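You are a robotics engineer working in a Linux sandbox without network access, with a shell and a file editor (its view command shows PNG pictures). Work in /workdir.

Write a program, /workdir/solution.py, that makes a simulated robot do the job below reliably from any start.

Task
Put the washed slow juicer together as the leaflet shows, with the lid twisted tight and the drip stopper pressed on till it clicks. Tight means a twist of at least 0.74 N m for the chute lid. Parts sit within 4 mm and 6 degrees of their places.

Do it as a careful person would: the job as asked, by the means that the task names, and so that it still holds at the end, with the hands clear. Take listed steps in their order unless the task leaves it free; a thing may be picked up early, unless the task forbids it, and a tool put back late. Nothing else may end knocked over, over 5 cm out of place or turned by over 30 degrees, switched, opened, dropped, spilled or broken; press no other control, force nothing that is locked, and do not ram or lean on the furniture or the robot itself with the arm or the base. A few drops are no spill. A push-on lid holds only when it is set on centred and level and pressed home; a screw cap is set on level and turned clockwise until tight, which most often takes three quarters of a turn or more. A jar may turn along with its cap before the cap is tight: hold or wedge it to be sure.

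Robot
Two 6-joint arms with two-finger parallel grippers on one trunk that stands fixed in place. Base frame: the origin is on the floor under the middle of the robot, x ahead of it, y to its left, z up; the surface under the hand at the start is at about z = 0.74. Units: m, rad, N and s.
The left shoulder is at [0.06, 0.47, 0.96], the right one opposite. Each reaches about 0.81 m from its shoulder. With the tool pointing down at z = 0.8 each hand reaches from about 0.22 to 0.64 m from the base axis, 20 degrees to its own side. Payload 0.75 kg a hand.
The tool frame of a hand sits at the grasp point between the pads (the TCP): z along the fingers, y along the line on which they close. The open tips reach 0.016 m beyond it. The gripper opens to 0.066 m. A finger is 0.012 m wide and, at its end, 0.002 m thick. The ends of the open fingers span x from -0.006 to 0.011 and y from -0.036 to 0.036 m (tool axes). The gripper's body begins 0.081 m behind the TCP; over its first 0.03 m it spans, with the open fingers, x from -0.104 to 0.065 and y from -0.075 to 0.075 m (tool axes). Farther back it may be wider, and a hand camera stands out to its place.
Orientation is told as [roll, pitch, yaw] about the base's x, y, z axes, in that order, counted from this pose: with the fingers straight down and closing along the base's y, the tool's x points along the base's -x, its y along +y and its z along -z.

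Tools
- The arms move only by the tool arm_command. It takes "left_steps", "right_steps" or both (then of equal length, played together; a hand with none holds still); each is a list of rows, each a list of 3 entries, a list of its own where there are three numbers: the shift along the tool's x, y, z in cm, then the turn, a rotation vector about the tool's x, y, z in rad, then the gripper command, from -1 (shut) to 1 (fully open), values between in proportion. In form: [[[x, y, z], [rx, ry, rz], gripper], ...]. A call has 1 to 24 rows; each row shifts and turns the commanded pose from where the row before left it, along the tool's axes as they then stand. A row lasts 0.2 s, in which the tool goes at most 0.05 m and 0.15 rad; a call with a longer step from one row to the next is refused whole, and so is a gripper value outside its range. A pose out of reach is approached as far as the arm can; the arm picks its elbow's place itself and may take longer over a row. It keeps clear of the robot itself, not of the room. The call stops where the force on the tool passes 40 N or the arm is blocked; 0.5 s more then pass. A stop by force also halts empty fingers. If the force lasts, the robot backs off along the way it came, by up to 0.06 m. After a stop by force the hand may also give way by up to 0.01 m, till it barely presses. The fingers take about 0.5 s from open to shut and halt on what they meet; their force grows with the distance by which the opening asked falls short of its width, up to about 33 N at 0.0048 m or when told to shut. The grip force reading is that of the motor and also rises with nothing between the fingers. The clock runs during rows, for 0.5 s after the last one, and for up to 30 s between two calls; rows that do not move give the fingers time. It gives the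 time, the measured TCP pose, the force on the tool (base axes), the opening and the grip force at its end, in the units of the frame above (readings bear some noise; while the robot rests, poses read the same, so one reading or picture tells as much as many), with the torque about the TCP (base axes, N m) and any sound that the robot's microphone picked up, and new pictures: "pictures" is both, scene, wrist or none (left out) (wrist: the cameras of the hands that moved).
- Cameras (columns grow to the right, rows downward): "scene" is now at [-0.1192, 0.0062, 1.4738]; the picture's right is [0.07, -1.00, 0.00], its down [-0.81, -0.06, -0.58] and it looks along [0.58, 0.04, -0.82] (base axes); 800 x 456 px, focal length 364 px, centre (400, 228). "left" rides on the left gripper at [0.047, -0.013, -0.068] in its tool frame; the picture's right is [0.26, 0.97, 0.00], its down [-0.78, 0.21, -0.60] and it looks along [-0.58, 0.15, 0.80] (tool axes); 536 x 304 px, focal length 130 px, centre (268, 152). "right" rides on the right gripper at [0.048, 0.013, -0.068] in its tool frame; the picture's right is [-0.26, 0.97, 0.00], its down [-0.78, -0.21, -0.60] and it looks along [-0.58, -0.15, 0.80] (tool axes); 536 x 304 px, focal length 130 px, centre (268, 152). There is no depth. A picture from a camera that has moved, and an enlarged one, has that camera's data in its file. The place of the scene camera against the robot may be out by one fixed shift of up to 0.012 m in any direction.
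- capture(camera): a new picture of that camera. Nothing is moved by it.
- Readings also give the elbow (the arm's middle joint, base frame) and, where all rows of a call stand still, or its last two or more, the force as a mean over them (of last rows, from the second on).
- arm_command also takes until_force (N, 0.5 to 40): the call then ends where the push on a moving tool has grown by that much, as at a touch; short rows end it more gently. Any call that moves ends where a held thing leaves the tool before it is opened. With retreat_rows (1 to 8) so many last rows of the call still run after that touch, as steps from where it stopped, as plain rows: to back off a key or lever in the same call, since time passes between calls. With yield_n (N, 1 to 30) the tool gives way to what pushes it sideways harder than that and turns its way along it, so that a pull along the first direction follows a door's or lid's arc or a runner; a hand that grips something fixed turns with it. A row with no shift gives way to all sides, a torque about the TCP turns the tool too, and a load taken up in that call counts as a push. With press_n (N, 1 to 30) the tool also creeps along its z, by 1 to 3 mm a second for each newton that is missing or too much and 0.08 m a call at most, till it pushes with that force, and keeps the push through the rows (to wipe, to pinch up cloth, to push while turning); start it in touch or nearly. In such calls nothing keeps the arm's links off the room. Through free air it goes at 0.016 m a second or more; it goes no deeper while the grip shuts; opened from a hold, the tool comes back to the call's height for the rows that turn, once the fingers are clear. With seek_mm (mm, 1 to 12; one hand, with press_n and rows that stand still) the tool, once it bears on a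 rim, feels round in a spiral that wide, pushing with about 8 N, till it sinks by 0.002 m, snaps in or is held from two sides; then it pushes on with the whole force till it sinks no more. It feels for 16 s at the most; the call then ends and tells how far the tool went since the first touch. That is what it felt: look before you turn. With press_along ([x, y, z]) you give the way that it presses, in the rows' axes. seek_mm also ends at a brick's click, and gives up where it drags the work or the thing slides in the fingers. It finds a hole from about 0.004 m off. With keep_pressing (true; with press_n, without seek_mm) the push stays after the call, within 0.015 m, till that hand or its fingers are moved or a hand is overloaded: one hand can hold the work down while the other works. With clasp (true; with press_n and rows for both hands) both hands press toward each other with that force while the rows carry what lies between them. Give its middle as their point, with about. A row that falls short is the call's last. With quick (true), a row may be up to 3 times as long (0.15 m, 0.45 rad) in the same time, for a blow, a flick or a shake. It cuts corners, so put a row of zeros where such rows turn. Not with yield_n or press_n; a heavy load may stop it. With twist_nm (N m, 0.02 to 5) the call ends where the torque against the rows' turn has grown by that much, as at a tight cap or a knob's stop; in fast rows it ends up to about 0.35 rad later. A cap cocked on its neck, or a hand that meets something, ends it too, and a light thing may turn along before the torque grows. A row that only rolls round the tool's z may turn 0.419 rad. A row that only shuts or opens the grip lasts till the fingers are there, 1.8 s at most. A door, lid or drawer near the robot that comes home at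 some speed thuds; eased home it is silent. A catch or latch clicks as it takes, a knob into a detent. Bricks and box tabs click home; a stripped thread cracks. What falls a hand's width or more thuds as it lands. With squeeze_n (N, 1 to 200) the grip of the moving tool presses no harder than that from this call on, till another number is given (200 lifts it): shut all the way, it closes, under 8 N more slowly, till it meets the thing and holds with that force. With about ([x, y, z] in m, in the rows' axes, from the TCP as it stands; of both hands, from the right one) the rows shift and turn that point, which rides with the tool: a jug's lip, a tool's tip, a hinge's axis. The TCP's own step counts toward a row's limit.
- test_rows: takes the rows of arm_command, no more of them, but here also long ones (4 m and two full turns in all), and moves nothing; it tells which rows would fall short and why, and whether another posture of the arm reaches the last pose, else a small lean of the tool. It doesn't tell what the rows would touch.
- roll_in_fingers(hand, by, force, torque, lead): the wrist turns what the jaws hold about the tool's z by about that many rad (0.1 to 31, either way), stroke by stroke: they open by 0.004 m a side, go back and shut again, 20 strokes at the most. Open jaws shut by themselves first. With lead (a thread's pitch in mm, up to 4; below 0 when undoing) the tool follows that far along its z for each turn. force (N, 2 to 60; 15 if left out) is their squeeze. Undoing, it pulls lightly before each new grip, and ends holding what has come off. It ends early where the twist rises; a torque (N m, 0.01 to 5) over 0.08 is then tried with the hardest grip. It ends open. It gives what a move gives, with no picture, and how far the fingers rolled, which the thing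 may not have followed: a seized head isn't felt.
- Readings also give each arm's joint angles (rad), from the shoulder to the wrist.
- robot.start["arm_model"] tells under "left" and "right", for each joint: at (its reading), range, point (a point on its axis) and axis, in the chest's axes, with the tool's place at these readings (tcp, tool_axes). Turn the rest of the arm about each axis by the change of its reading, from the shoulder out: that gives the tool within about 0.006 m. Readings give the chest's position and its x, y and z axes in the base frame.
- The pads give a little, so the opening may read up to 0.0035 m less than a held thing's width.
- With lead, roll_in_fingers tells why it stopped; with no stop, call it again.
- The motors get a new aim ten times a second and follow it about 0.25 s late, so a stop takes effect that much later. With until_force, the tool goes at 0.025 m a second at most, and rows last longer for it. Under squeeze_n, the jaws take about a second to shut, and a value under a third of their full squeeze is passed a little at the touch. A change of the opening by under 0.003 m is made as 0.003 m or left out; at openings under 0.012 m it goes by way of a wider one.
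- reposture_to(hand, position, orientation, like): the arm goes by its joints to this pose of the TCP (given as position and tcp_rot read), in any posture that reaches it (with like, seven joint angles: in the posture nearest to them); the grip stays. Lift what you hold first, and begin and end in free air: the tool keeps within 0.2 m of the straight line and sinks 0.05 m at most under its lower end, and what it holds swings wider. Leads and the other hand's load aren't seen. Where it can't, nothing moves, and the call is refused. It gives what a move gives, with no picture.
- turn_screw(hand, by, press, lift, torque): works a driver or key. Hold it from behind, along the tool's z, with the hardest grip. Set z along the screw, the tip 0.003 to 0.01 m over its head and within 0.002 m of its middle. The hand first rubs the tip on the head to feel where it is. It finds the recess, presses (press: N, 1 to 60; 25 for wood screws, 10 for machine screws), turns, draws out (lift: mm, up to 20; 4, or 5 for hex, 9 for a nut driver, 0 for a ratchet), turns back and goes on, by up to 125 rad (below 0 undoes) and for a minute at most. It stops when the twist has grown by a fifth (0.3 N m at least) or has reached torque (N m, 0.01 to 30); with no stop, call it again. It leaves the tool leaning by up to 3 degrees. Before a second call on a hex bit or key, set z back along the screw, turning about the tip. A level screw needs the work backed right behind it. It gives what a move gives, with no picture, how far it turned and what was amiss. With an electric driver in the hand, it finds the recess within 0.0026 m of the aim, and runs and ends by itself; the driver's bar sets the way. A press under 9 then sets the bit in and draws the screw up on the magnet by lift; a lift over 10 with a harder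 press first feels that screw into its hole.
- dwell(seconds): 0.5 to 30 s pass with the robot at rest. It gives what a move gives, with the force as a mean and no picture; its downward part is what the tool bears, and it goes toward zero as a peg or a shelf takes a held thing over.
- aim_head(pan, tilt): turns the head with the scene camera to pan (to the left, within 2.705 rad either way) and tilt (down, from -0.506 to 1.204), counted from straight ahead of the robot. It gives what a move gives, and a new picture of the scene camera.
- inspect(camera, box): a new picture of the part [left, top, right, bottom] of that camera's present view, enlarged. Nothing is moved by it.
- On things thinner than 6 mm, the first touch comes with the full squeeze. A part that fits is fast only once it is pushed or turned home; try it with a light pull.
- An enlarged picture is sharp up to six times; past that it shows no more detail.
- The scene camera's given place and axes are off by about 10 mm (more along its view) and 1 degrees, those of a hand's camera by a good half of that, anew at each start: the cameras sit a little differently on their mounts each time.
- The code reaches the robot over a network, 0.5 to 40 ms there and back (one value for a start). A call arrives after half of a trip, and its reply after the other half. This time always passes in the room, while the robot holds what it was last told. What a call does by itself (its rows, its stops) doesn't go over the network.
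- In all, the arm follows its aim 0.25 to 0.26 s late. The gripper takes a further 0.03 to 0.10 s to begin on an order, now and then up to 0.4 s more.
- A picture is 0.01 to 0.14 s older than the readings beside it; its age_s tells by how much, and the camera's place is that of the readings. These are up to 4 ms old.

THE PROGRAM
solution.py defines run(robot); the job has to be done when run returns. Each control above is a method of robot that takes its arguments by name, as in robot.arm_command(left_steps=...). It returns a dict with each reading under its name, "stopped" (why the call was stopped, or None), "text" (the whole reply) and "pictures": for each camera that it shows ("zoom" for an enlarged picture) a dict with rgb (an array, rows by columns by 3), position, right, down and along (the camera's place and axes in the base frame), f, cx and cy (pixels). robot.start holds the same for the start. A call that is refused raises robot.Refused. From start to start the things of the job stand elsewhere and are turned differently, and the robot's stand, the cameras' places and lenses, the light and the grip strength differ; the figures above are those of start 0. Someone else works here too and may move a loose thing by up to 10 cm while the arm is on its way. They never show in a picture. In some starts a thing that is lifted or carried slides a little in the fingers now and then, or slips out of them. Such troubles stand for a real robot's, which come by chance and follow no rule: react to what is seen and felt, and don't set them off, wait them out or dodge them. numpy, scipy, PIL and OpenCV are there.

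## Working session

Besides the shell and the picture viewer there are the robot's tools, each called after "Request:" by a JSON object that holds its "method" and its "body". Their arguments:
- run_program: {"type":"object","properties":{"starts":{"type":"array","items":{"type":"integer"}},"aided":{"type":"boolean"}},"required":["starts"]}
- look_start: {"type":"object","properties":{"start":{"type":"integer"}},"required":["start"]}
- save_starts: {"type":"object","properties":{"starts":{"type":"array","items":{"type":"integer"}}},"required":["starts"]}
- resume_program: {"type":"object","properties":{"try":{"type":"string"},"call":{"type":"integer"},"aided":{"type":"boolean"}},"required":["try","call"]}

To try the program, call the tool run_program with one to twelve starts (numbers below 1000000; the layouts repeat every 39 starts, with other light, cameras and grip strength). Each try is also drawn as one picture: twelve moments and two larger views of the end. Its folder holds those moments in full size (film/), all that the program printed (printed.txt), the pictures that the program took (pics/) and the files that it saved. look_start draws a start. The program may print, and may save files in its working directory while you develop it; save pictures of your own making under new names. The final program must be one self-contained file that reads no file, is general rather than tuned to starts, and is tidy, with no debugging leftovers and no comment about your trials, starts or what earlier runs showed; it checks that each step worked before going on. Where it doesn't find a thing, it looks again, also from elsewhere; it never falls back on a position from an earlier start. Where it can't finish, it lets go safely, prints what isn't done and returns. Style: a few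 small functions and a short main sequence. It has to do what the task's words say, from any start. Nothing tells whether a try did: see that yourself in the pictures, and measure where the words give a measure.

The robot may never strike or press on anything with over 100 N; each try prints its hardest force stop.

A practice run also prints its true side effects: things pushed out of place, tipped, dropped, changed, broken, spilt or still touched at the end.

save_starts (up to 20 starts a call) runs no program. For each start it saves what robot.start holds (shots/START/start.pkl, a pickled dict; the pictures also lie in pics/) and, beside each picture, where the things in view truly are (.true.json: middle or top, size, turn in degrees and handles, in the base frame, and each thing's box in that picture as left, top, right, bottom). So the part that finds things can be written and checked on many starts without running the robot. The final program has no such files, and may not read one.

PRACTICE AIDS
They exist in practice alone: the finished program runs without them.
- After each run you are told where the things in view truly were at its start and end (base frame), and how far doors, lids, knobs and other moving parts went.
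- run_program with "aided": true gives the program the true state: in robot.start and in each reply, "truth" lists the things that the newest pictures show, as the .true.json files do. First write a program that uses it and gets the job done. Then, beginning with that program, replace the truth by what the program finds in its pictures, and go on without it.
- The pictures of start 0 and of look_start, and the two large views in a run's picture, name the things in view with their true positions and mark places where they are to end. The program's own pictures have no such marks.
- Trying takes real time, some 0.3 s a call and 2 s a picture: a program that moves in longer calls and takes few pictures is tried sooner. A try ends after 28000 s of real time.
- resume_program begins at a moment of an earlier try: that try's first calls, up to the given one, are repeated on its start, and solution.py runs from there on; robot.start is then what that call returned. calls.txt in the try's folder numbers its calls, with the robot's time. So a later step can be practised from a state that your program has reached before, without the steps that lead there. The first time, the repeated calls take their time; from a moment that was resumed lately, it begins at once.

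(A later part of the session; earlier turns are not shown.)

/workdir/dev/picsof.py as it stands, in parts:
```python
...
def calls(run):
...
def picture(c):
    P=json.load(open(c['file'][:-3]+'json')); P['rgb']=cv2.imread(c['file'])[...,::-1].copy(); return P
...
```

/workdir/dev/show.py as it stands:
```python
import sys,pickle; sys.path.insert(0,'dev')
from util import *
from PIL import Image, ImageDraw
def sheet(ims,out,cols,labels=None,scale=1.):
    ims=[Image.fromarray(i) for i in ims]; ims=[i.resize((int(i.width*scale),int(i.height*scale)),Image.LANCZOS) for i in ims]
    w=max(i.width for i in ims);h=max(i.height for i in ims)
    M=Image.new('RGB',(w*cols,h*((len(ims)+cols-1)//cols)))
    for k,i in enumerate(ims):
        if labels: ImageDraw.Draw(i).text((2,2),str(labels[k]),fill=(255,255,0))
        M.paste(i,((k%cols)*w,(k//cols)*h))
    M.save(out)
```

Request:
{"method": "run_program", "body": {"starts": [16,19,4,14,9,11,1,2,5,7], "aided": true}}

```text
start 16: the program ran to its end; ended at 951 s after 776 calls; force stops 0; side effects: none; picture: runs/020_start16/film.png
truly, at the start (base frame, m): juicer motor base middle [0.571, 0.019, 0.831], turned -85.0 degrees; juice beaker middle [0.433, -0.261, 0.782], turned -104.0 degrees; pulp pot middle [0.343, -0.37, 0.782], turned 83.0 degrees; froth sieve middle [0.385, -0.175, 0.753], turned -102.0 degrees; juicer drum middle [0.597, 0.271, 0.78], turned -73.0 degrees; shaft seal middle [0.398, -0.048, 0.745], turned 179.0 degrees; wiper cage middle [0.555, 0.481, 0.773], turned -105.0 degrees; strainer basket middle [0.404, 0.421, 0.774], turned 164.0 degrees; juicer auger middle [0.608, -0.454, 0.778], turned -50.0 degrees; fruit hopper middle [0.479, -0.405, 0.763], turned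 -91.0 degrees; fruit pusher middle [0.338, -0.288, 0.786], turned 116.0 degrees; drip stopper middle [0.397, 0.091, 0.749], turned 59.0 degrees; chute lid middle [0.614, -0.252, 0.777], turned -112.0 degrees
truly, at the end (base frame, m): juicer motor base middle [0.571, 0.019, 0.831], turned -85.0 degrees; juice beaker middle [0.502, 0.084, 0.794], turned -9.0 degrees; pulp pot middle [0.515, -0.056, 0.794], turned 58.0 degrees; froth sieve middle [0.501, 0.084, 0.836], turned -18.0 degrees; juicer drum middle [0.586, 0.02, 0.9], turned -85.0 degrees; shaft seal middle [0.596, 0.022, 0.871], turned 160.0 degrees; strainer basket middle [0.597, 0.022, 0.9], turned 21.0 degrees; fruit hopper middle [0.597, 0.021, 1.014], turned 37.0 degrees; fruit pusher middle [0.597, 0.02, 1.002], turned -173.0 degrees; drip stopper middle [0.517, 0.076, 0.895], turned 70.0 degrees; chute lid middle [0.596, 0.022, 0.965], turned -169.0 degrees
The juicer is put together.

start 19: the program ran to its end; ended at 830 s after 674 calls; force stops 0; side effects: none; picture: runs/020_start19/film.png
truly, at the start (base frame, m): juicer motor base middle [0.563, 0.016, 0.831], turned -85.0 degrees; juice beaker middle [0.502, -0.198, 0.782], turned -110.0 degrees; pulp pot middle [0.385, -0.17, 0.782], turned 142.0 degrees; froth sieve middle [0.344, -0.367, 0.753], turned 52.0 degrees; juicer drum middle [0.595, 0.251, 0.78], turned -94.0 degrees; shaft seal middle [0.364, 0.209, 0.745], turned 91.0 degrees; wiper cage middle [0.531, 0.45, 0.773], turned 121.0 degrees; strainer basket middle [0.373, 0.438, 0.774], turned 131.0 degrees; juicer auger middle [0.646, -0.372, 0.778], turned -133.0 degrees; fruit hopper middle [0.487, -0.402, 0.763], turned 97.0 degrees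; fruit pusher middle [0.402, -0.26, 0.786], turned -66.0 degrees; drip stopper middle [0.4, 0.092, 0.749], turned -129.0 degrees; chute lid middle [0.698, -0.219, 0.777], turned -71.0 degrees
truly, at the end (base frame, m): juicer motor base middle [0.563, 0.016, 0.831], turned -85.0 degrees; juice beaker middle [0.494, 0.08, 0.794], turned 168.0 degrees; pulp pot middle [0.507, -0.059, 0.794], turned 130.0 degrees; froth sieve middle [0.493, 0.08, 0.836], turned 3.0 degrees; juicer drum middle [0.577, 0.016, 0.9], turned -84.0 degrees; shaft seal middle [0.587, 0.018, 0.871], turned -110.0 degrees; strainer basket middle [0.585, 0.018, 0.9], turned -117.0 degrees; fruit hopper middle [0.586, 0.019, 1.014], turned -139.0 degrees; fruit pusher middle [0.586, 0.019, 1.002], turned -158.0 degrees; drip stopper middle [0.506, 0.069, 0.895], turned -114.0 degrees; chute lid middle [0.586, 0.018, 0.965], turned -113.0 degrees
The juicer is put together.

start 4: the program ran to its end; ended at 1082 s after 866 calls; force stops 3, the hardest at 40 N; side effects: none; picture: runs/020_start4/film.png
truly, at the start (base frame, m): juicer motor base middle [0.554, 0.061, 0.831], turned -88.0 degrees; juice beaker middle [0.429, -0.133, 0.782], turned -97.0 degrees; pulp pot middle [0.346, -0.368, 0.782], turned 139.0 degrees; froth sieve middle [0.378, 0.156, 0.753], turned 85.0 degrees; juicer drum middle [0.616, 0.315, 0.78], turned -88.0 degrees; shaft seal middle [0.375, 0.235, 0.745], turned 119.0 degrees; wiper cage middle [0.55, 0.51, 0.773], turned -87.0 degrees; strainer basket middle [0.393, 0.343, 0.774], turned 80.0 degrees; juicer auger middle [0.736, -0.261, 0.778], turned -142.0 degrees; fruit hopper middle [0.522, -0.357, 0.763], turned -68.0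 degrees; fruit pusher middle [0.409, -0.219, 0.786], turned -36.0 degrees; drip stopper middle [0.419, 0.439, 0.749], turned -126.0 degrees; chute lid middle [0.582, -0.161, 0.777], turned -98.0 degrees
truly, at the end (base frame, m): juicer motor base middle [0.554, 0.061, 0.831], turned -88.0 degrees; juice beaker middle [0.49, 0.129, 0.794], turned -53.0 degrees; pulp pot middle [0.493, -0.01, 0.794], turned -144.0 degrees; froth sieve middle [0.491, 0.13, 0.836], turned 93.0 degrees; juicer drum middle [0.57, 0.06, 0.9], turned -88.0 degrees; shaft seal middle [0.58, 0.062, 0.871], turned -6.0 degrees; wiper cage middle [0.579, 0.061, 0.899], turned -79.0 degrees; strainer basket middle [0.578, 0.059, 0.9], turned 104.0 degrees; fruit hopper middle [0.58, 0.062, 1.014], turned 147.0 degrees; fruit pusher middle [0.581, 0.062, 1.002], turned 57.0 degrees; drip stopper middle [0.504, 0.119, 0.895], turned -94.0 degrees; chute lid middle [0.58, 0.061, 0.965], turned 126.0 degrees
The juicer is put together.

start 14: the program ran to its end; ended at 840 s after 690 calls; force stops 0; side effects: none; picture: runs/020_start14/film.png
truly, at the start (base frame, m): juicer motor base middle [0.471, -0.014, 0.831], turned -98.0 degrees; juice beaker middle [0.414, -0.23, 0.782], turned -104.0 degrees; pulp pot middle [0.403, -0.343, 0.782], turned -155.0 degrees; froth sieve middle [0.304, -0.225, 0.753], turned -113.0 degrees; juicer drum middle [0.55, 0.231, 0.78], turned -88.0 degrees; shaft seal middle [0.276, -0.11, 0.745], turned 179.0 degrees; wiper cage middle [0.474, 0.419, 0.773], turned 101.0 degrees; strainer basket middle [0.312, 0.42, 0.774], turned -74.0 degrees; juicer auger middle [0.64, -0.4, 0.778], turned 121.0 degrees; fruit hopper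 middle [0.421, -0.516, 0.763], turned 49.0 degrees; fruit pusher middle [0.233, -0.319, 0.786], turned -152.0 degrees; drip stopper middle [0.249, -0.027, 0.749], turned 145.0 degrees; chute lid middle [0.565, -0.233, 0.777], turned -85.0 degrees
truly, at the end (base frame, m): juicer motor base middle [0.471, -0.014, 0.831], turned -98.0 degrees; juice beaker middle [0.418, 0.066, 0.794], turned -166.0 degrees; pulp pot middle [0.399, -0.075, 0.794], turned -133.0 degrees; froth sieve middle [0.42, 0.066, 0.836], turned 160.0 degrees; juicer drum middle [0.485, -0.017, 0.9], turned -99.0 degrees; shaft seal middle [0.494, -0.017, 0.871], turned -64.0 degrees; wiper cage middle [0.494, -0.017, 0.899], turned 134.0 degrees; strainer basket middle [0.494, -0.016, 0.9], turned -17.0 degrees; juicer auger middle [0.494, -0.017, 0.914], turned 153.0 degrees; fruit hopper middle [0.495, -0.017, 1.014], turned 112.0 degrees; fruit pusher middle [0.495, -0.018, 1.002], turned 122.0 degrees; drip stopper middle [0.43, 0.053, 0.895], turned 177.0 degrees; chute lid middle [0.495, -0.017, 0.965], turned -180.0 degrees
The juicer is put together.

start 9: the program ran to its end; ended at 775 s after 600 calls; force stops 0; side effects: none; picture: runs/020_start9/film.png
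truly, at the start (base frame, m): juicer motor base middle [0.507, 0.006, 0.831], turned -95.0 degrees; juice beaker middle [0.411, -0.159, 0.782], turned -92.0 degrees; pulp pot middle [0.353, -0.33, 0.782], turned -73.0 degrees; froth sieve middle [0.309, -0.132, 0.753], turned -130.0 degrees; juicer drum middle [0.455, 0.236, 0.78], turned -82.0 degrees; shaft seal middle [0.308, 0.125, 0.745], turned -105.0 degrees; wiper cage middle [0.578, 0.507, 0.773], turned 56.0 degrees; strainer basket middle [0.378, 0.483, 0.774], turned -7.0 degrees; juicer auger middle [0.635, -0.416, 0.778], turned -80.0 degrees; fruit hopper middle [0.503, -0.504, 0.763], turned -51.0 degrees; fruit pusher middle [0.376, -0.232, 0.786], turned -1.0 degrees; drip stopper middle [0.275, 0.323, 0.749], turned 0.0 degrees; chute lid middle [0.576, -0.252, 0.777], turned 157.0 degrees
truly, at the end (base frame, m): juicer motor base middle [0.507, 0.006, 0.831], turned -95.0 degrees; juice beaker middle [0.449, 0.081, 0.794], turned -54.0 degrees; pulp pot middle [0.439, -0.058, 0.794], turned -71.0 degrees; froth sieve middle [0.45, 0.08, 0.836], turned -103.0 degrees; juicer drum middle [0.52, 0.004, 0.9], turned -95.0 degrees; shaft seal middle [0.531, 0.005, 0.871], turned 99.0 degrees; wiper cage middle [0.53, 0.005, 0.899], turned -50.0 degrees; strainer basket middle [0.531, 0.006, 0.9], turned 31.0 degrees; juicer auger middle [0.531, 0.004, 0.914], turned -66.0 degrees; fruit hopper middle [0.531, 0.006, 1.014], turned -98.0 degrees; fruit pusher middle [0.531, 0.006, 1.002], turned -85.0 degrees; drip stopper middle [0.462, 0.071, 0.895], turned -108.0 degrees; chute lid middle [0.53, 0.005, 0.965], turned 56.0 degrees
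The juicer is put together.

start 11: the program ran to its end; ended at 944 s after 670 calls; force stops 0; side effects: none; picture: runs/020_start11/film.png
truly, at the start (base frame, m): juicer motor base middle [0.503, -0.003, 0.831], turned -89.0 degrees; juice beaker middle [0.4, -0.237, 0.782], turned 94.0 degrees; pulp pot middle [0.313, -0.315, 0.782], turned -65.0 degrees; froth sieve middle [0.283, -0.063, 0.753], turned -66.0 degrees; juicer drum middle [0.481, 0.234, 0.78], turned 95.0 degrees; shaft seal middle [0.205, 0.231, 0.745], turned 170.0 degrees; wiper cage middle [0.442, 0.435, 0.773], turned 29.0 degrees; strainer basket middle [0.298, 0.175, 0.774], turned 6.0 degrees; juicer auger middle [0.663, -0.417, 0.778], turned -177.0 degrees; fruit hopper middle [0.396, -0.517, 0.763], turned -178.0 degrees; fruit pusher middle [0.279, -0.425, 0.786], turned 86.0 degrees; drip stopper middle [0.208, 0.144, 0.749], turned -129.0 degrees; chute lid middle [0.573, -0.248, 0.777], turned 102.0 degrees; lid middle [0.835, -0.315, 0.847], turned -95.0 degrees; lid middle [0.835, -0.425, 0.832], turned -78.0 degrees
truly, at the end (base frame, m): juicer motor base middle [0.503, -0.003, 0.831], turned -89.0 degrees; juice beaker middle [0.438, 0.065, 0.794], turned 141.0 degrees; pulp pot middle [0.441, -0.074, 0.794], turned -68.0 degrees; froth sieve middle [0.438, 0.064, 0.836], turned -57.0 degrees; juicer drum middle [0.518, -0.004, 0.9], turned -89.0 degrees; shaft seal middle [0.528, -0.003, 0.871], turned -7.0 degrees; wiper cage middle [0.528, -0.003, 0.899], turned 133.0 degrees; strainer basket middle [0.527, -0.001, 0.9], turned -11.0 degrees; juicer auger middle [0.528, -0.003, 0.914], turned -109.0 degrees; fruit hopper middle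 [0.528, -0.001, 1.014], turned -25.0 degrees; fruit pusher middle [0.529, -0.001, 1.002], turned -145.0 degrees; drip stopper middle [0.452, 0.056, 0.895], turned 5.0 degrees; chute lid middle [0.528, -0.002, 0.965], turned 69.0 degrees
The juicer is put together.

start 1: the program ran to its end; ended at 805 s after 638 calls; force stops 0; side effects: none; picture: runs/020_start1/film.png
truly, at the start (base frame, m): juicer motor base middle [0.482, -0.029, 0.831], turned -91.0 degrees; juice beaker middle [0.273, -0.187, 0.782], turned -79.0 degrees; pulp pot middle [0.242, -0.422, 0.782], turned -19.0 degrees; froth sieve middle [0.38, -0.241, 0.753], turned -28.0 degrees; juicer drum middle [0.495, 0.232, 0.78], turned -87.0 degrees; shaft seal middle [0.292, 0.245, 0.745], turned -19.0 degrees; wiper cage middle [0.495, 0.437, 0.773], turned 143.0 degrees; strainer basket middle [0.312, 0.344, 0.774], turned 179.0 degrees; juicer auger middle [0.547, -0.489, 0.778], turned -145.0 degrees; fruit hopper middle [0.384, -0.526, 0.763], turned -167.0 degrees; fruit pusher middle [0.269, -0.339, 0.786], turned 10.0 degrees; drip stopper middle [0.275, 0.143, 0.749], turned -127.0 degrees; chute lid middle [0.662, -0.238, 0.777], turned -78.0 degrees
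truly, at the end (base frame, m): juicer motor base middle [0.482, -0.029, 0.831], turned -91.0 degrees; juice beaker middle [0.421, 0.042, 0.794], turned -23.0 degrees; pulp pot middle [0.417, -0.098, 0.794], turned 167.0 degrees; froth sieve middle [0.422, 0.041, 0.836], turned 14.0 degrees; juicer drum middle [0.496, -0.03, 0.9], turned -91.0 degrees; shaft seal middle [0.506, -0.029, 0.871], turned -170.0 degrees; wiper cage middle [0.506, -0.029, 0.899], turned 171.0 degrees; strainer basket middle [0.506, -0.028, 0.9], turned -102.0 degrees; fruit hopper middle [0.507, -0.028, 1.014], turned -21.0 degrees; fruit pusher middle [0.508, -0.027, 1.002], turned 100.0 degrees; drip stopper middle [0.433, 0.032, 0.895], turned -60.0 degrees; chute lid middle [0.506, -0.029, 0.965], turned -153.0 degrees
The juicer is put together.

start 2: the program ran to its end; ended at 912 s after 729 calls; force stops 0; side effects: none; picture: runs/020_start2/film.png
truly, at the start (base frame, m): juicer motor base middle [0.47, 0.018, 0.831], turned -97.0 degrees; juice beaker middle [0.383, -0.162, 0.782], turned -110.0 degrees; pulp pot middle [0.388, -0.298, 0.782], turned -92.0 degrees; froth sieve middle [0.295, -0.279, 0.753], turned -80.0 degrees; juicer drum middle [0.598, 0.247, 0.78], turned -95.0 degrees; shaft seal middle [0.307, -0.067, 0.745], turned -125.0 degrees; wiper cage middle [0.517, 0.422, 0.773], turned 111.0 degrees; strainer basket middle [0.345, 0.397, 0.774], turned 112.0 degrees; juicer auger middle [0.663, -0.264, 0.778], turned -80.0 degrees; fruit hopper middle [0.521, -0.442, 0.763], turned 8.0 degrees; fruit pusher middle [0.282, -0.371, 0.786], turned 114.0 degrees; drip stopper middle [0.345, 0.172, 0.749], turned -106.0 degrees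; chute lid middle [0.527, -0.237, 0.777], turned -92.0 degrees
truly, at the end (base frame, m): juicer motor base middle [0.47, 0.018, 0.831], turned -97.0 degrees; juice beaker middle [0.416, 0.095, 0.794], turned 126.0 degrees; pulp pot middle [0.4, -0.044, 0.794], turned -65.0 degrees; froth sieve middle [0.415, 0.095, 0.836], turned 27.0 degrees; juicer drum middle [0.484, 0.015, 0.9], turned -96.0 degrees; shaft seal middle [0.494, 0.015, 0.871], turned -99.0 degrees; wiper cage middle [0.494, 0.015, 0.899], turned 134.0 degrees; strainer basket middle [0.494, 0.015, 0.9], turned 14.0 degrees; fruit hopper middle [0.495, 0.017, 1.014], turned 115.0 degrees; fruit pusher middle [0.495, 0.017, 1.002], turned 41.0 degrees; drip stopper middle [0.426, 0.082, 0.895], turned -143.0 degrees; chute lid middle [0.494, 0.015, 0.965], turned 145.0 degrees
The juicer is put together.

start 5: the program ran to its end; ended at 815 s after 619 calls; force stops 0; side effects: none; picture: runs/020_start5/film.png
truly, at the start (base frame, m): juicer motor base middle [0.421, 0.039, 0.831], turned -89.0 degrees; juice beaker middle [0.246, -0.193, 0.782], turned 105.0 degrees; pulp pot middle [0.482, -0.256, 0.782], turned -161.0 degrees; froth sieve middle [0.237, 0.066, 0.753], turned -119.0 degrees; juicer drum middle [0.477, 0.287, 0.78], turned -74.0 degrees; shaft seal middle [0.256, 0.439, 0.745], turned -101.0 degrees; wiper cage middle [0.55, 0.527, 0.773], turned 73.0 degrees; strainer basket middle [0.314, 0.564, 0.774], turned -51.0 degrees; juicer auger middle [0.502, -0.367, 0.778], turned 90.0 degrees; fruit hopper middle [0.299, -0.425, 0.763], turned 127.0 degrees; fruit pusher middle [0.253, -0.289, 0.786], turned 77.0 degrees; drip stopper middle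 [0.32, 0.301, 0.749], turned -127.0 degrees; chute lid middle [0.635, -0.082, 0.777], turned 31.0 degrees
truly, at the end (base frame, m): juicer motor base middle [0.421, 0.039, 0.831], turned -89.0 degrees; juice beaker middle [0.358, 0.108, 0.794], turned -175.0 degrees; pulp pot middle [0.36, -0.031, 0.794], turned -141.0 degrees; froth sieve middle [0.358, 0.107, 0.836], turned -51.0 degrees; juicer drum middle [0.436, 0.039, 0.9], turned -90.0 degrees; shaft seal middle [0.446, 0.04, 0.871], turned 74.0 degrees; strainer basket middle [0.445, 0.04, 0.9], turned -162.0 degrees; juicer auger middle [0.445, 0.04, 0.914], turned 86.0 degrees; fruit hopper middle [0.446, 0.04, 1.014], turned 50.0 degrees; fruit pusher middle [0.446, 0.041, 1.002], turned 1.0 degrees; drip stopper middle [0.371, 0.099, 0.895], turned -71.0 degrees; chute lid middle [0.446, 0.04, 0.965], turned -40.0 degrees
The juicer is put together.

start 7: the program ran to its end; ended at 209 s after 129 calls; force stops 0; side effects: none; picture: runs/020_start7/film.png
truly, at the start (base frame, m): juicer motor base middle [0.459, 0.018, 0.831], turned -105.0 degrees; juice beaker middle [0.533, -0.2, 0.782], turned -75.0 degrees; pulp pot middle [0.234, -0.345, 0.782], turned -59.0 degrees; froth sieve middle [0.27, 0.047, 0.753], turned 37.0 degrees; juicer drum middle [0.49, 0.269, 0.78], turned -95.0 degrees; shaft seal middle [0.333, 0.215, 0.745], turned 74.0 degrees; wiper cage middle [0.482, 0.465, 0.773], turned 86.0 degrees; strainer basket middle [0.32, 0.397, 0.774], turned -89.0 degrees; juicer auger middle [0.618, -0.349, 0.778], turned 128.0 degrees; fruit hopper middle [0.357, -0.477, 0.763], turned -172.0 degrees; fruit pusher middle [0.254, -0.22, 0.786], turned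 -82.0 degrees; drip stopper middle [0.384, 0.518, 0.749], turned 28.0 degrees; chute lid middle [0.373, -0.305, 0.777], turned -87.0 degrees; leaflet middle [0.722, 0.286, 0.873], turned -95.0 degrees
truly, at the end (base frame, m): juicer motor base middle [0.459, 0.018, 0.831], turned -105.0 degrees; juice beaker middle [0.298, 0.124, 0.769], turned -95.0 degrees; pulp pot middle [0.381, -0.033, 0.795], turned 87.0 degrees; froth sieve middle [0.27, 0.047, 0.753], turned 37.0 degrees; juicer drum middle [0.49, 0.269, 0.78], turned -95.0 degrees; shaft seal middle [0.333, 0.215, 0.745], turned 74.0 degrees; wiper cage middle [0.482, 0.465, 0.773], turned 86.0 degrees; strainer basket middle [0.32, 0.397, 0.774], turned -89.0 degrees; juicer auger middle [0.618, -0.349, 0.778], turned 128.0 degrees; fruit hopper middle [0.357, -0.477, 0.763], turned -172.0 degrees; fruit pusher middle [0.254, -0.22, 0.786], turned -82.0 degrees; drip stopper middle [0.384, 0.518, 0.749], turned 28.0 degrees; chute lid middle [0.373, -0.305, 0.777], turned -87.0 degrees
Stopped: the right arm was stopped: stopped in row 16 (right hand): the held thing left the tool; the commanded pose is now the measured one; the beaker is not where it was. Not done: beaker, sieve, drum, stopper, seal, cage, basket, auger, lid, hopper, pusher.
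```

```bash
cd /workdir; cp -r src /tmp/src_020; for s in 16 19 4 14 9 11 1 2 5; do echo "== $s"; grep -E "TROUBLE|tamp_seal|lose|look_around|   !|turn_lid" runs/020_start$s/log.txt | grep -v "heard: *$" | cut -c1-170 | head -30; done
```

```text
== 16
256 313s    ! arm_command heard: snap
326 391s - lose seal 0.0s
357 428s - tamp_seal  12.2s
586 716s - turn_lid False 0.2s
598 737s - turn_lid False 0.2s
606 752s    ! arm_command stopped in row 11 (left hand): the torque grew by the amount asked; the commanded pose is now the measured one
608 754s - turn_lid True 0.2s
616 765s    ! arm_command stopped in row 3 (left hand): the torque grew by the amount asked; the commanded pose is now the measured one
618 767s - turn_lid True 0.2s
719 879s TROUBLE in set_down Trouble the pusher is not seen in the fingers
== 19
76 109s - lose beaker 0.0s
76 109s TROUBLE in pick_up Trouble the beaker is not where it was
266 325s    ! arm_command heard: snap
547 669s - turn_lid False 0.2s
554 686s    ! arm_command stopped in row 21 (left hand): the torque grew by the amount asked; the commanded pose is now the measured one
556 689s - turn_lid True 0.2s
565 702s    ! arm_command stopped in row 5 (left hand): the torque grew by the amount asked; the commanded pose is now the measured one
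567 704s - turn_lid True 0.1s
== 4
269 311s    ! arm_command heard: snap
395 459s    ! arm_command stopped in row 7 (left hand): the held thing left the tool; the commanded pose is now the measured one
395 459s TROUBLE in set_down Stopped the left arm was stopped: stopped in row 7 (left hand): the held thing left the tool; the commanded pose is now the measured one
396 460s - lose basket 0.0s
545 664s    ! arm_command stops so far: 1, the hardest at 40 N | stopped in row 8 (left hand): the force on the tool passed its limit at 40 N (the readings are from after
546 665s    ! arm_command stops so far: 1, the hardest at 40 N
547 667s    ! arm_command stops so far: 1, the hardest at 40 N
548 671s    ! arm_command stops so far: 1, the hardest at 40 N
552 678s    ! arm_command stops so far: 1, the hardest at 40 N
557 684s    ! arm_command stops so far: 1, the hardest at 40 N
560 687s    ! arm_command stops so far: 1, the hardest at 40 N
561 688s    ! arm_command stops so far: 1, the hardest at 40 N
562 690s    ! arm_command stops so far: 1, the hardest at 40 N
563 691s    ! arm_command stops so far: 1, the hardest at 40 N
566 695s    ! arm_command stops so far: 1, the hardest at 40 N
569 699s    ! arm_command stops so far: 1, the hardest at 40 N
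572 701s    ! arm_command stops so far: 1, the hardest at 40 N
573 702s    ! arm_command stops so far: 1, the hardest at 40 N
576 705s    ! arm_command stops so far: 1, the hardest at 40 N
577 706s    ! arm_command stops so far: 1, the hardest at 40 N
578 708s    ! arm_command stops so far: 1, the hardest at 40 N
581 714s    ! arm_command stops so far: 1, the hardest at 40 N
585 724s    ! arm_command stops so far: 1, the hardest at 40 N
590 729s    ! arm_command stops so far: 1, the hardest at 40 N
593 734s    ! arm_command stops so far: 2, the hardest at 40 N | stopped in row 5 (left hand): the force on the tool passed its limit at 40 N (the readings are from after
594 735s    ! arm_command stops so far: 2, the hardest at 40 N
595 736s    ! arm_command stops so far: 2, the hardest at 40 N
596 741s    ! arm_command stops so far: 2, the hardest at 40 N
600 747s    ! arm_command stops so far: 2, the hardest at 40 N
605 753s    ! arm_command stops so far: 2, the hardest at 40 N
== 14
276 308s    ! arm_command heard: snap
540 639s - turn_lid False 0.2s
550 658s - turn_lid False 0.2s
559 671s    ! arm_command stopped in row 3 (right hand): the torque grew by the amount asked; the commanded pose is now the measured one
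561 674s - turn_lid True 0.2s
570 684s    ! arm_command stopped in row 4 (right hand): the torque grew by the amount asked; the commanded pose is now the measured one
572 687s - turn_lid True 0.1s
595 715s TROUBLE in line_up Trouble the base is not where it was
== 9
243 305s    ! arm_command heard: snap
478 614s - turn_lid False 0.2s
487 631s - turn_lid False 0.2s
494 643s    ! arm_command stopped in row 3 (right hand): the torque grew by the amount asked; the commanded pose is now the measured one
496 646s - turn_lid True 0.1s
504 657s    ! arm_command stopped in row 3 (right hand): the torque grew by the amount asked; the commanded pose is now the measured one
506 660s - turn_lid True 0.2s
== 11
211 291s - look_around  14.1s
262 364s    ! arm_command heard: snap
278 384s - look_around  1.4s
531 752s - turn_lid False 0.2s
544 771s - turn_lid False 0.2s
555 789s - turn_lid False 0.1s
562 803s    ! arm_command stopped in row 10 (right hand): the torque grew by the amount asked; the commanded pose is now the measured one
564 805s - turn_lid True 0.2s
573 819s    ! arm_command stopped in row 10 (right hand): the torque grew by the amount asked; the commanded pose is now the measured one
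575 821s - turn_lid True 0.2s
587 837s - lose hopper 0.0s
587 837s TROUBLE in pick_up Trouble the hopper is not where it was
== 1
288 344s    ! arm_command heard: snap
533 665s - turn_lid False 0.2s
540 680s    ! arm_command stopped in row 17 (right hand): the torque grew by the amount asked; the commanded pose is now the measured one
542 682s - turn_lid True 0.2s
549 694s    ! arm_command stopped in row 4 (right hand): the torque grew by the amount asked; the commanded pose is now the measured one
551 696s - turn_lid True 0.1s
== 2
258 314s    ! arm_command heard: snap
499 640s - turn_lid False 0.2s
510 660s    ! arm_command stopped in row 17 (left hand): the torque grew by the amount asked; the commanded pose is now the measured one
512 662s - turn_lid True 0.2s
519 674s    ! arm_command stopped in row 5 (left hand): the torque grew by the amount asked; the commanded pose is now the measured one
521 676s - turn_lid True 0.2s
619 777s TROUBLE in set_down Trouble the hopper does not go down onto its seat
== 5
248 308s    ! arm_command heard: snap
490 641s - turn_lid False 0.2s
498 658s    ! arm_command stopped in row 17 (left hand): the torque grew by the amount asked; the commanded pose is now the measured one
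500 660s - turn_lid True 0.2s
507 672s    ! arm_command stopped in row 4 (left hand): the torque grew by the amount asked; the commanded pose is now the measured one
509 674s - turn_lid True 0.1s
567 747s - lose pusher 0.0s
567 747s TROUBLE in pick_up Trouble the pusher is not where it was
```

```bash
cd /workdir; awk '/STATE beaker/{f=1} f' runs/020_start7/log.txt | cut -c1-200 | head -90
```

```text
72 108s STATE beaker {'arm_command': '22:109s', 'aim_head': '1:4s', 'inspectscene': '35:113s', 'inspectleft': '3:8s', 'inspectright': '11:27s'} cpu 63 mem 214936
72 108s - clear_hands  0.0s
75 108s   fit base:0.91 | base [-0.  0.  0.  0.  0.  0.] 0.3s
75 108s       base 459.3 -17.9 z0.0 t0.0 y-106 | true 459 18 z0..182 t0 y-105
75 108s - take_stock beaker misfit [323.3 -12.2   0. ] | true 533 -200 z0..85 t0 y-75 | base base 459.3 -17.9 z0.0 t0.0 y-106 true 459 18 z0..182 t0 y-105 1.4s
75 108s PLAN beaker right lean 52 flip 0 pinch 0 cost 6.8 drop 0 0.9s
75 108s - plan_part  1.0s
78 117s   fit beak:0.74 auge:0.75 f:0.98 f:0.98 | hand [ 0.3 -1.4 -1.9  0.5  0.3 -0.3] beaker [ 0.1 -0.  -0.1 -0.  -0.   0. ] 0.5s
78 117s       beaker 529.4 -236.7 z-0.1 t0.0 y-0 | true 533 -200 z0..85 t0 y-75
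80 117s   fit beak:0.73 auge:0.80 f:0.96 f:1.00 | hand [ 0.1 -0.4  0.2  0.1 -0.1 -0. ] beaker [-0.1  0.1  0.  -0.  -0.   0. ] 0.5s
80 117s       beaker 529.3 -236.6 z-0.0 t0.0 y0 | true 533 -200 z0..85 t0 y-75
81 121s   glide r x1 miss [-0.4 -0.8  0.3] 0.2deg F [-7.9 -3.   4.2] Mz 0.12 w65.9
82 122s - grasp w55.8 g33.2 0.0s
83 123s   glide r x1 miss [-0.8  0.2  4.7] 0.3deg F [ 0.4  0.2 -6.3] Mz -0.11 w55.8
85 123s   fit beak:0.62 f:0.98 f:0.98 | hand [ 0.3  0.  -0.3 -0.1  0.1  0. ] beaker [ 1.6  1.   0.1  0.1 -0.3  0. ] 0.3s
85 123s       beaker 531.5 -236.5 z35.3 t0.2 y0 | true 535 -199 z35..120 t0 y-75
85 123s - pick_up  3.2s
87 133s    ! arm_command stopped in row 16 (right hand): the held thing left the tool; the commanded pose is now the measured one
87 133s TROUBLE in set_down Stopped the right arm was stopped: stopped in row 16 (right hand): the held thing left the tool; the commanded pose is now the measured one
88 134s - lose beaker 0.0s
90 141s   glide r x1 miss [0.9 1.8 7.8] 0.6deg F [ 5.4 14.  -6.1] Mz 0.11 w45.4
91 147s - clear_hands  0.4s
94 147s   fit beak:0.28 | beaker [ 0.1 -0.2  1.   1.9 -0.3 -0. ] 0.2s
94 147s       beaker 416.7 67.6 z13.2 t1.9 y-106 | true 298 124 z-11..69 t90 y-95
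96 147s   fit beak:0.51 | beaker [ 2.8  0.2  0.5 32.5 14.1 -0. ] 0.3s
96 147s       beaker 391.3 61.1 z15.7 t35.8 y-106 | true 298 124 z-11..69 t90 y-95
97 147s   fit base:0.91 | base [-0. -0.  0.  0. -0.  0.] 0.4s
97 147s       base 459.3 -17.9 z0.0 t0.0 y-106 | true 459 18 z0..182 t0 y-105
97 147s - take_stock beaker misfit [ 3.8  3.5 35.8] | true 298 124 z-11..69 t90 y-95 | base base 459.3 -17.9 z0.0 t0.0 y-106 true 459 18 z0..182 t0 y-105 3.4s
97 147s PLAN beaker left lean 10 flip 0 pinch 0 cost 0.4 drop 0 0.3s
97 147s - plan_part  0.3s
100 156s   fit base:0.85 siev:0.96 pot:0.65 beak:0.22 | hand [-6.6 -0.1 -2.7 -1.2 -0.3 -0. ] beaker [-0.6 -2.5  2.1 -0.5  2.  -0. ] 0.5s
100 156s       beaker 388.2 60.9 z16.2 t36.1 y-105 | true 298 124 z-11..69 t90 y-95
100 156s   fit base:0.86 siev:0.96 pot:0.65 beak:0.23 | hand [-6.6 -0.1 -2.7 -1.2 -0.3 -0. ] beaker [-1.9 -0.3  1.9  0.2  0.2  0. ] 0.6s
100 156s       beaker 390.2 62.8 z17.5 t36.1 y-106 | true 298 124 z-11..69 t90 y-95
100 156s - lose beaker 0.0s
100 156s TROUBLE in pick_up Trouble the beaker is not where it was
102 160s   glide l x1 miss [ 1.1 -0.3 -0.1] 0.4deg F [ 3.4 -6.8 -2.7] Mz -0.02 w65.9
103 165s - clear_hands  0.3s
106 165s   fit beak:0.31 | beaker [ 0.1 -0.2  1.   1.9 -0.3  0. ] 0.2s
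106 165s       beaker 416.7 67.5 z13.2 t1.9 y-106 | true 298 124 z-11..69 t90 y-95
108 165s   fit beak:0.27 | beaker [ 0.3 -1.   0.2  0.3 -0.5 -0. ] 0.2s
108 165s       beaker 415.0 67.4 z16.9 t1.1 y-106 | true 298 124 z-11..69 t90 y-95
109 165s   fit beak:0.30 | beaker [ 0.1  1.9  3.8  7.9  7.7 -0. ] 0.2s
109 165s       beaker 411.5 65.2 z17.0 t4.8 y-106 | true 298 124 z-11..69 t90 y-95
110 165s   fit beak:0.28 | beaker [-0.1 -2.3 -2.4 14.6  5.   0. ] 0.2s
110 165s       beaker 403.1 66.3 z11.2 t24.1 y-108 | true 298 124 z-11..69 t90 y-95
110 165s - find beaker False False | true 298 124 z-11..69 t90 y-95 0.5s
111 165s   fit beak:0.65 | beaker [-0.2  0.9  0.2 -0.3 -0.1 -0. ] 0.2s
111 165s       beaker 631.2 2.8 z28.0 t86.4 y90 | true 298 124 z-11..69 t90 y-95
111 165s - find beaker True beaker 631.2 2.8 z28.0 t86.4 y90 | true 298 124 z-11..69 t90 y-95 5.9s
112 165s   fit base:0.91 | base [ 0. -0.  0.  0. -0.  0.] 0.2s
112 165s       base 459.3 -17.9 z0.0 t0.0 y-106 | true 459 18 z0..182 t0 y-105
112 165s - take_stock beaker misfit [238.3  15.8  86.4] | true 298 124 z-11..69 t90 y-95 | base base 459.3 -17.9 z0.0 t0.0 y-106 true 459 18 z0..182 t0 y-105 9.6s
112 165s PLAN beaker left lean 46 flip 0 pinch 0 cost 6.0 drop 0 1.2s
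112 165s - plan_part  1.2s
115 181s   fit base:0.67 beak:0.31 f:1.00 f:1.00 | hand [ 9.3  6.4  6.  -1.2  0.5  0. ] beaker [ 0.  -0.3  0.  -0.2  0.2  0. ] 0.3s
115 181s       beaker 631.4 2.8 z28.0 t86.7 y90 | true 298 124 z-11..69 t90 y-95
115 181s   fit base:0.69 beak:0.32 f:1.00 f:1.00 | hand [ 9.3  6.4  6.  -1.1  0.5  0. ] beaker [ 0.1  0.8 -0.  -0.   0.1  0. ] 0.3s
115 181s       beaker 630.4 2.8 z27.9 t86.5 y90 | true 298 124 z-11..69 t90 y-95
115 181s - lose beaker 0.0s
115 181s TROUBLE in pick_up Trouble the beaker is not where it was
117 185s   glide l x1 miss [-0.2 -2.   6.4] 0.5deg F [10.5 -6.2 -4.4] Mz 0.05 w65.9
118 189s - clear_hands  0.3s
120 189s - find beaker False False | true 298 124 z-11..69 t90 y-95 0.5s
121 189s   fit beak:0.64 | beaker [-0.1 -0.3  0.2 -0.3 -0.  -0. ] 0.1s
121 189s       beaker 630.2 2.7 z29.5 t86.4 y90 | true 298 124 z-11..69 t90 y-95
121 189s - find beaker True beaker 630.2 2.7 z29.5 t86.4 y90 | true 298 124 z-11..69 t90 y-95 3.7s
122 189s   fit base:0.91 | base [-0.  0.  0.  0.  0. -0.] 0.2s
122 189s       base 459.3 -17.9 z0.0 t0.0 y-106 | true 459 18 z0..182 t0 y-105
122 189s - take_stock beaker misfit [237.4  17.3  86.4] | true 298 124 z-11..69 t90 y-95 | base base 459.3 -17.9 z0.0 t0.0 y-106 true 459 18 z0..182 t0 y-105 5.5s
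122 189s PLAN beaker left lean 46 flip 0 pinch 0 cost 5.9 drop 0 0.9s
122 189s - plan_part  1.0s
125 201s   fit base:0.67 beak:0.33 f:1.00 f:1.00 | hand [ 9.4  6.1  6.1 -1.2  0.4 -0. ] beaker [-0.1  0.2  0.  -0.1  0.1  0. ] 0.3s
125 201s       beaker 630.0 2.7 z29.6 t86.5 y90 | true 298 124 z-11..69 t90 y-95
125 201s   fit base:0.67 beak:0.33 f:1.00 f:1.00 | hand [ 9.4  6.1  6.1 -1.2  0.5 -0. ] beaker [ 0.3 -0.5  0.  -0.   0.   0. ] 0.3s
125 201s       beaker 630.7 2.8 z29.2 t86.5 y90 | true 298 124 z-11..69 t90 y-95
125 201s - lose beaker 0.0s
125 201s TROUBLE in pick_up Trouble the beaker is not where it was
127 204s   glide l x1 miss [-0.4  0.4  4.4] 0.7deg F [10.3 -5.5 -4. ] Mz 0.09 w65.9
128 209s - clear_hands  0.2s
129 209s END base 459 18 z0..182 t0 y-105 | drum 490 269 z0..80 t0 y-95 | pot 381 -33 z12..97 t0 y87 | beaker 298 124 z-11..69 t90 y-95 | sieve 270 47 z0..26 t0 y37 | seal 333 215 z0..10 t0 y74 | stop
129 209s cpu 97
```

View /workdir/runs/020_start7/film.png

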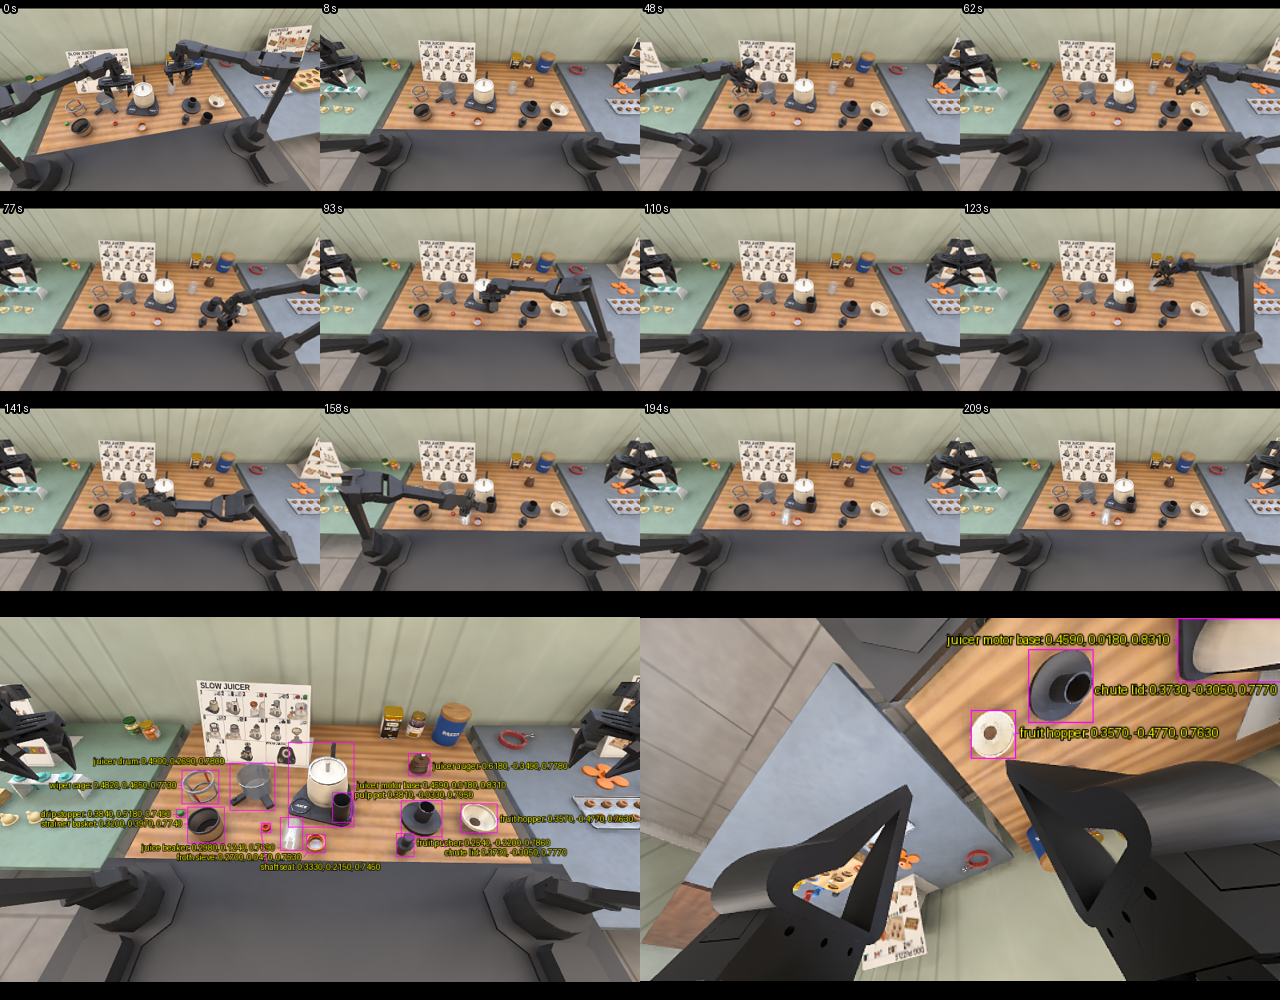

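```bash
cd /workdir; ls runs/020_start7/pics | tail -30 | tr '\n' ' '; grep -E "^(8[5-9]|9[0-4]) " runs/020_start7/raw.txt | cut -c1-160; awk '/^87 arm/{f=1} /^89 /{f=0} f' runs/020_start7/raw.txt | grep -v "^left\|chest" | cut -c1-200
```

```text
126_zoom.json 126_zoom.png 127_zoom.json 127_zoom.png 128_zoom.json 128_zoom.png 130_zoom.json 130_zoom.png 131_zoom.json 131_zoom.png 132_zoom.json 132_zoom.png 135_zoom.json 135_zoom.png 136_zoom.json 136_zoom.png 140_zoom.json 140_zoom.png 141_zoom.json 141_zoom.png 142_zoom.json 142_zoom.png 144_zoom.json 144_zoom.png 146_zoom.json 146_zoom.png 147_zoom.json 147_zoom.png 152_zoom.json 152_zoom.png 85 inspect {'camera': 'scene', 'box': [417.5039368778074, 152.2794618790099, 550.8372702111407, 228.2794618790099]} 
86 arm_command {'right_steps': 15} 
87 arm_command {'right_steps': 16} 
88 arm_command {'right_steps': 2} 
89 arm_command {'right_steps': 2} 
90 arm_command {'right_steps': 5} 
91 arm_command {'right_steps': 22} 
92 inspect {'camera': 'scene', 'box': [0, 114.0, 400.0, 342.0]} 
93 inspect {'camera': 'scene', 'box': [400.0, 114.0, 800.0, 342.0]} 
94 inspect {'camera': 'scene', 'box': [308.4567863679832, 188.7006224067365, 441.7901197013165, 264.7006224067365]} 
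87 arm_command {'right_steps': 16} 
 time: 133.2
right_position: [0.4151, 0.1011, 0.8427]
right_tcp_rot: [0.065, -0.883, 0.176]
right_contact_force: [-3.4, -8.2, 0.6]
right_moment: [0.07, 0.03, 0.09]
right_grip_width: 0.0
right_grip_force: 26.1
right_joint angles: [1.201, 1.014, 0.0, 0.89, -0.948, 0.878, 1.494]
right_elbow: [0.1631, -0.203, 1.0678]
right joints allow a turn about the tool's z of: [1.571, -4.538]
head pan, tilt: [0.0, 0.902]
stopped in row 16 (right hand): the held thing left the tool; the commanded pose is now the measured one
88 arm_command {'right_steps': 2} 
 time: 134.1
right_position: [0.4151, 0.1012, 0.8427]
right_tcp_rot: [0.066, -0.883, 0.176]
right_contact_force: [-1.5, -4.4, 0.5]
right_mean force: [-1.72, -4.45, 0.27]
right_moment: [0.02, 0.02, 0.0]
right_grip_width: 0.0
right_grip_force: 25.4
right_joint angles: [1.201, 1.016, 0.0, 0.89, -0.948, 0.878, 1.494]
right_elbow: [0.1631, -0.203, 1.0678]
right joints allow a turn about the tool's z of: [1.571, -4.538]
head pan, tilt: [0.0, 0.902]
```

```bash
cd /workdir/dev; cat lib.py; cat > look7.py <<'E'
from picsof import *
C=calls('020_start7')
im=np.hstack([picture(C[n])['rgb'] for n in (92,93)]); im0=np.hstack([picture(C[n])['rgb'] for n in (4,5)])
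print([ (n,C[n]['args'][:70]) for n in range(1,7)])
d=np.abs(cv2.GaussianBlur(im.astype(np.float32),(0,0),1.5)-cv2.GaussianBlur(im0.astype(np.float32),(0,0),1.5)).max(2)
print(np.percentile(d,[10,50,75,90,95,99]))
cv2.imwrite('/workdir/view/l7.png',np.vstack([im[...,::-1],np.repeat((d*6).clip(0,255).astype(np.uint8)[...,None],3,2)]))
E
python3 look7.py
```

```text
import sys,pickle,glob,os,time; sys.path.insert(0,'/workdir/dev')
from show import sheet
import util
for _f in sorted(glob.glob('/workdir/src/*.py')): exec(compile(open(_f).read(),_f,'exec'))
np.set_printoptions(precision=2,suppress=True,linewidth=170)
def camT(P):
    R=np.c_[P['right'],P['down'],P['along']]; u,_,v=np.linalg.svd(R); return pose(P['position'],u@v)
def overlay(view,bodies,k=1,crop=True,pad=25,step=5):
    im=cv2.resize(view.rgb,None,fx=k,fy=k,interpolation=cv2.INTER_CUBIC); U=[]
    for b in bodies:
        p,t=view.outline(b,bodies,step)
        if not len(p): continue
        uv=view.project(p); d=view.misses(uv,view.normals(p,t))[1]; U.append(uv)
        for (u,v),e in zip(uv,d): cv2.circle(im,(int(((u+.5)*k-.5)*16),int(((v+.5)*k-.5)*16)),10,(0,255,0) if e<1.3 else (255,0,255),-1,cv2.LINE_AA,4)
    if crop and U:
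        U=np.concatenate(U)*k; a=np.maximum(U.min(0)-pad,0).astype(int); b=(U.max(0)+pad).astype(int); im=im[a[1]:b[1],a[0]:b[0]]
    return np.ascontiguousarray(im)
def fitsize(im,w,h=None):
    s=min(w/im.shape[1],(h or w)/im.shape[0]); return cv2.resize(im,None,fx=s,fy=s,interpolation=cv2.INTER_AREA if s<1 else cv2.INTER_CUBIC)
[(1, "{'left_steps': 15} "), (2, "{'right_steps': 13} "), (3, "{'pan': 0, 'tilt': 0.9} "), (4, "{'camera': 'scene', 'box': [0, 114.0, 400.0, 342.0]} "), (5, "{'camera': 'scene', 'box': [400.0, 114.0, 800.0, 342.0]} "), (6, "{'camera': 'scene', 'box': [159.07201265231194, 206.94522981164687, 29")]
[  0.75   3.98   6.87  13.15  53.14 162.85]
```

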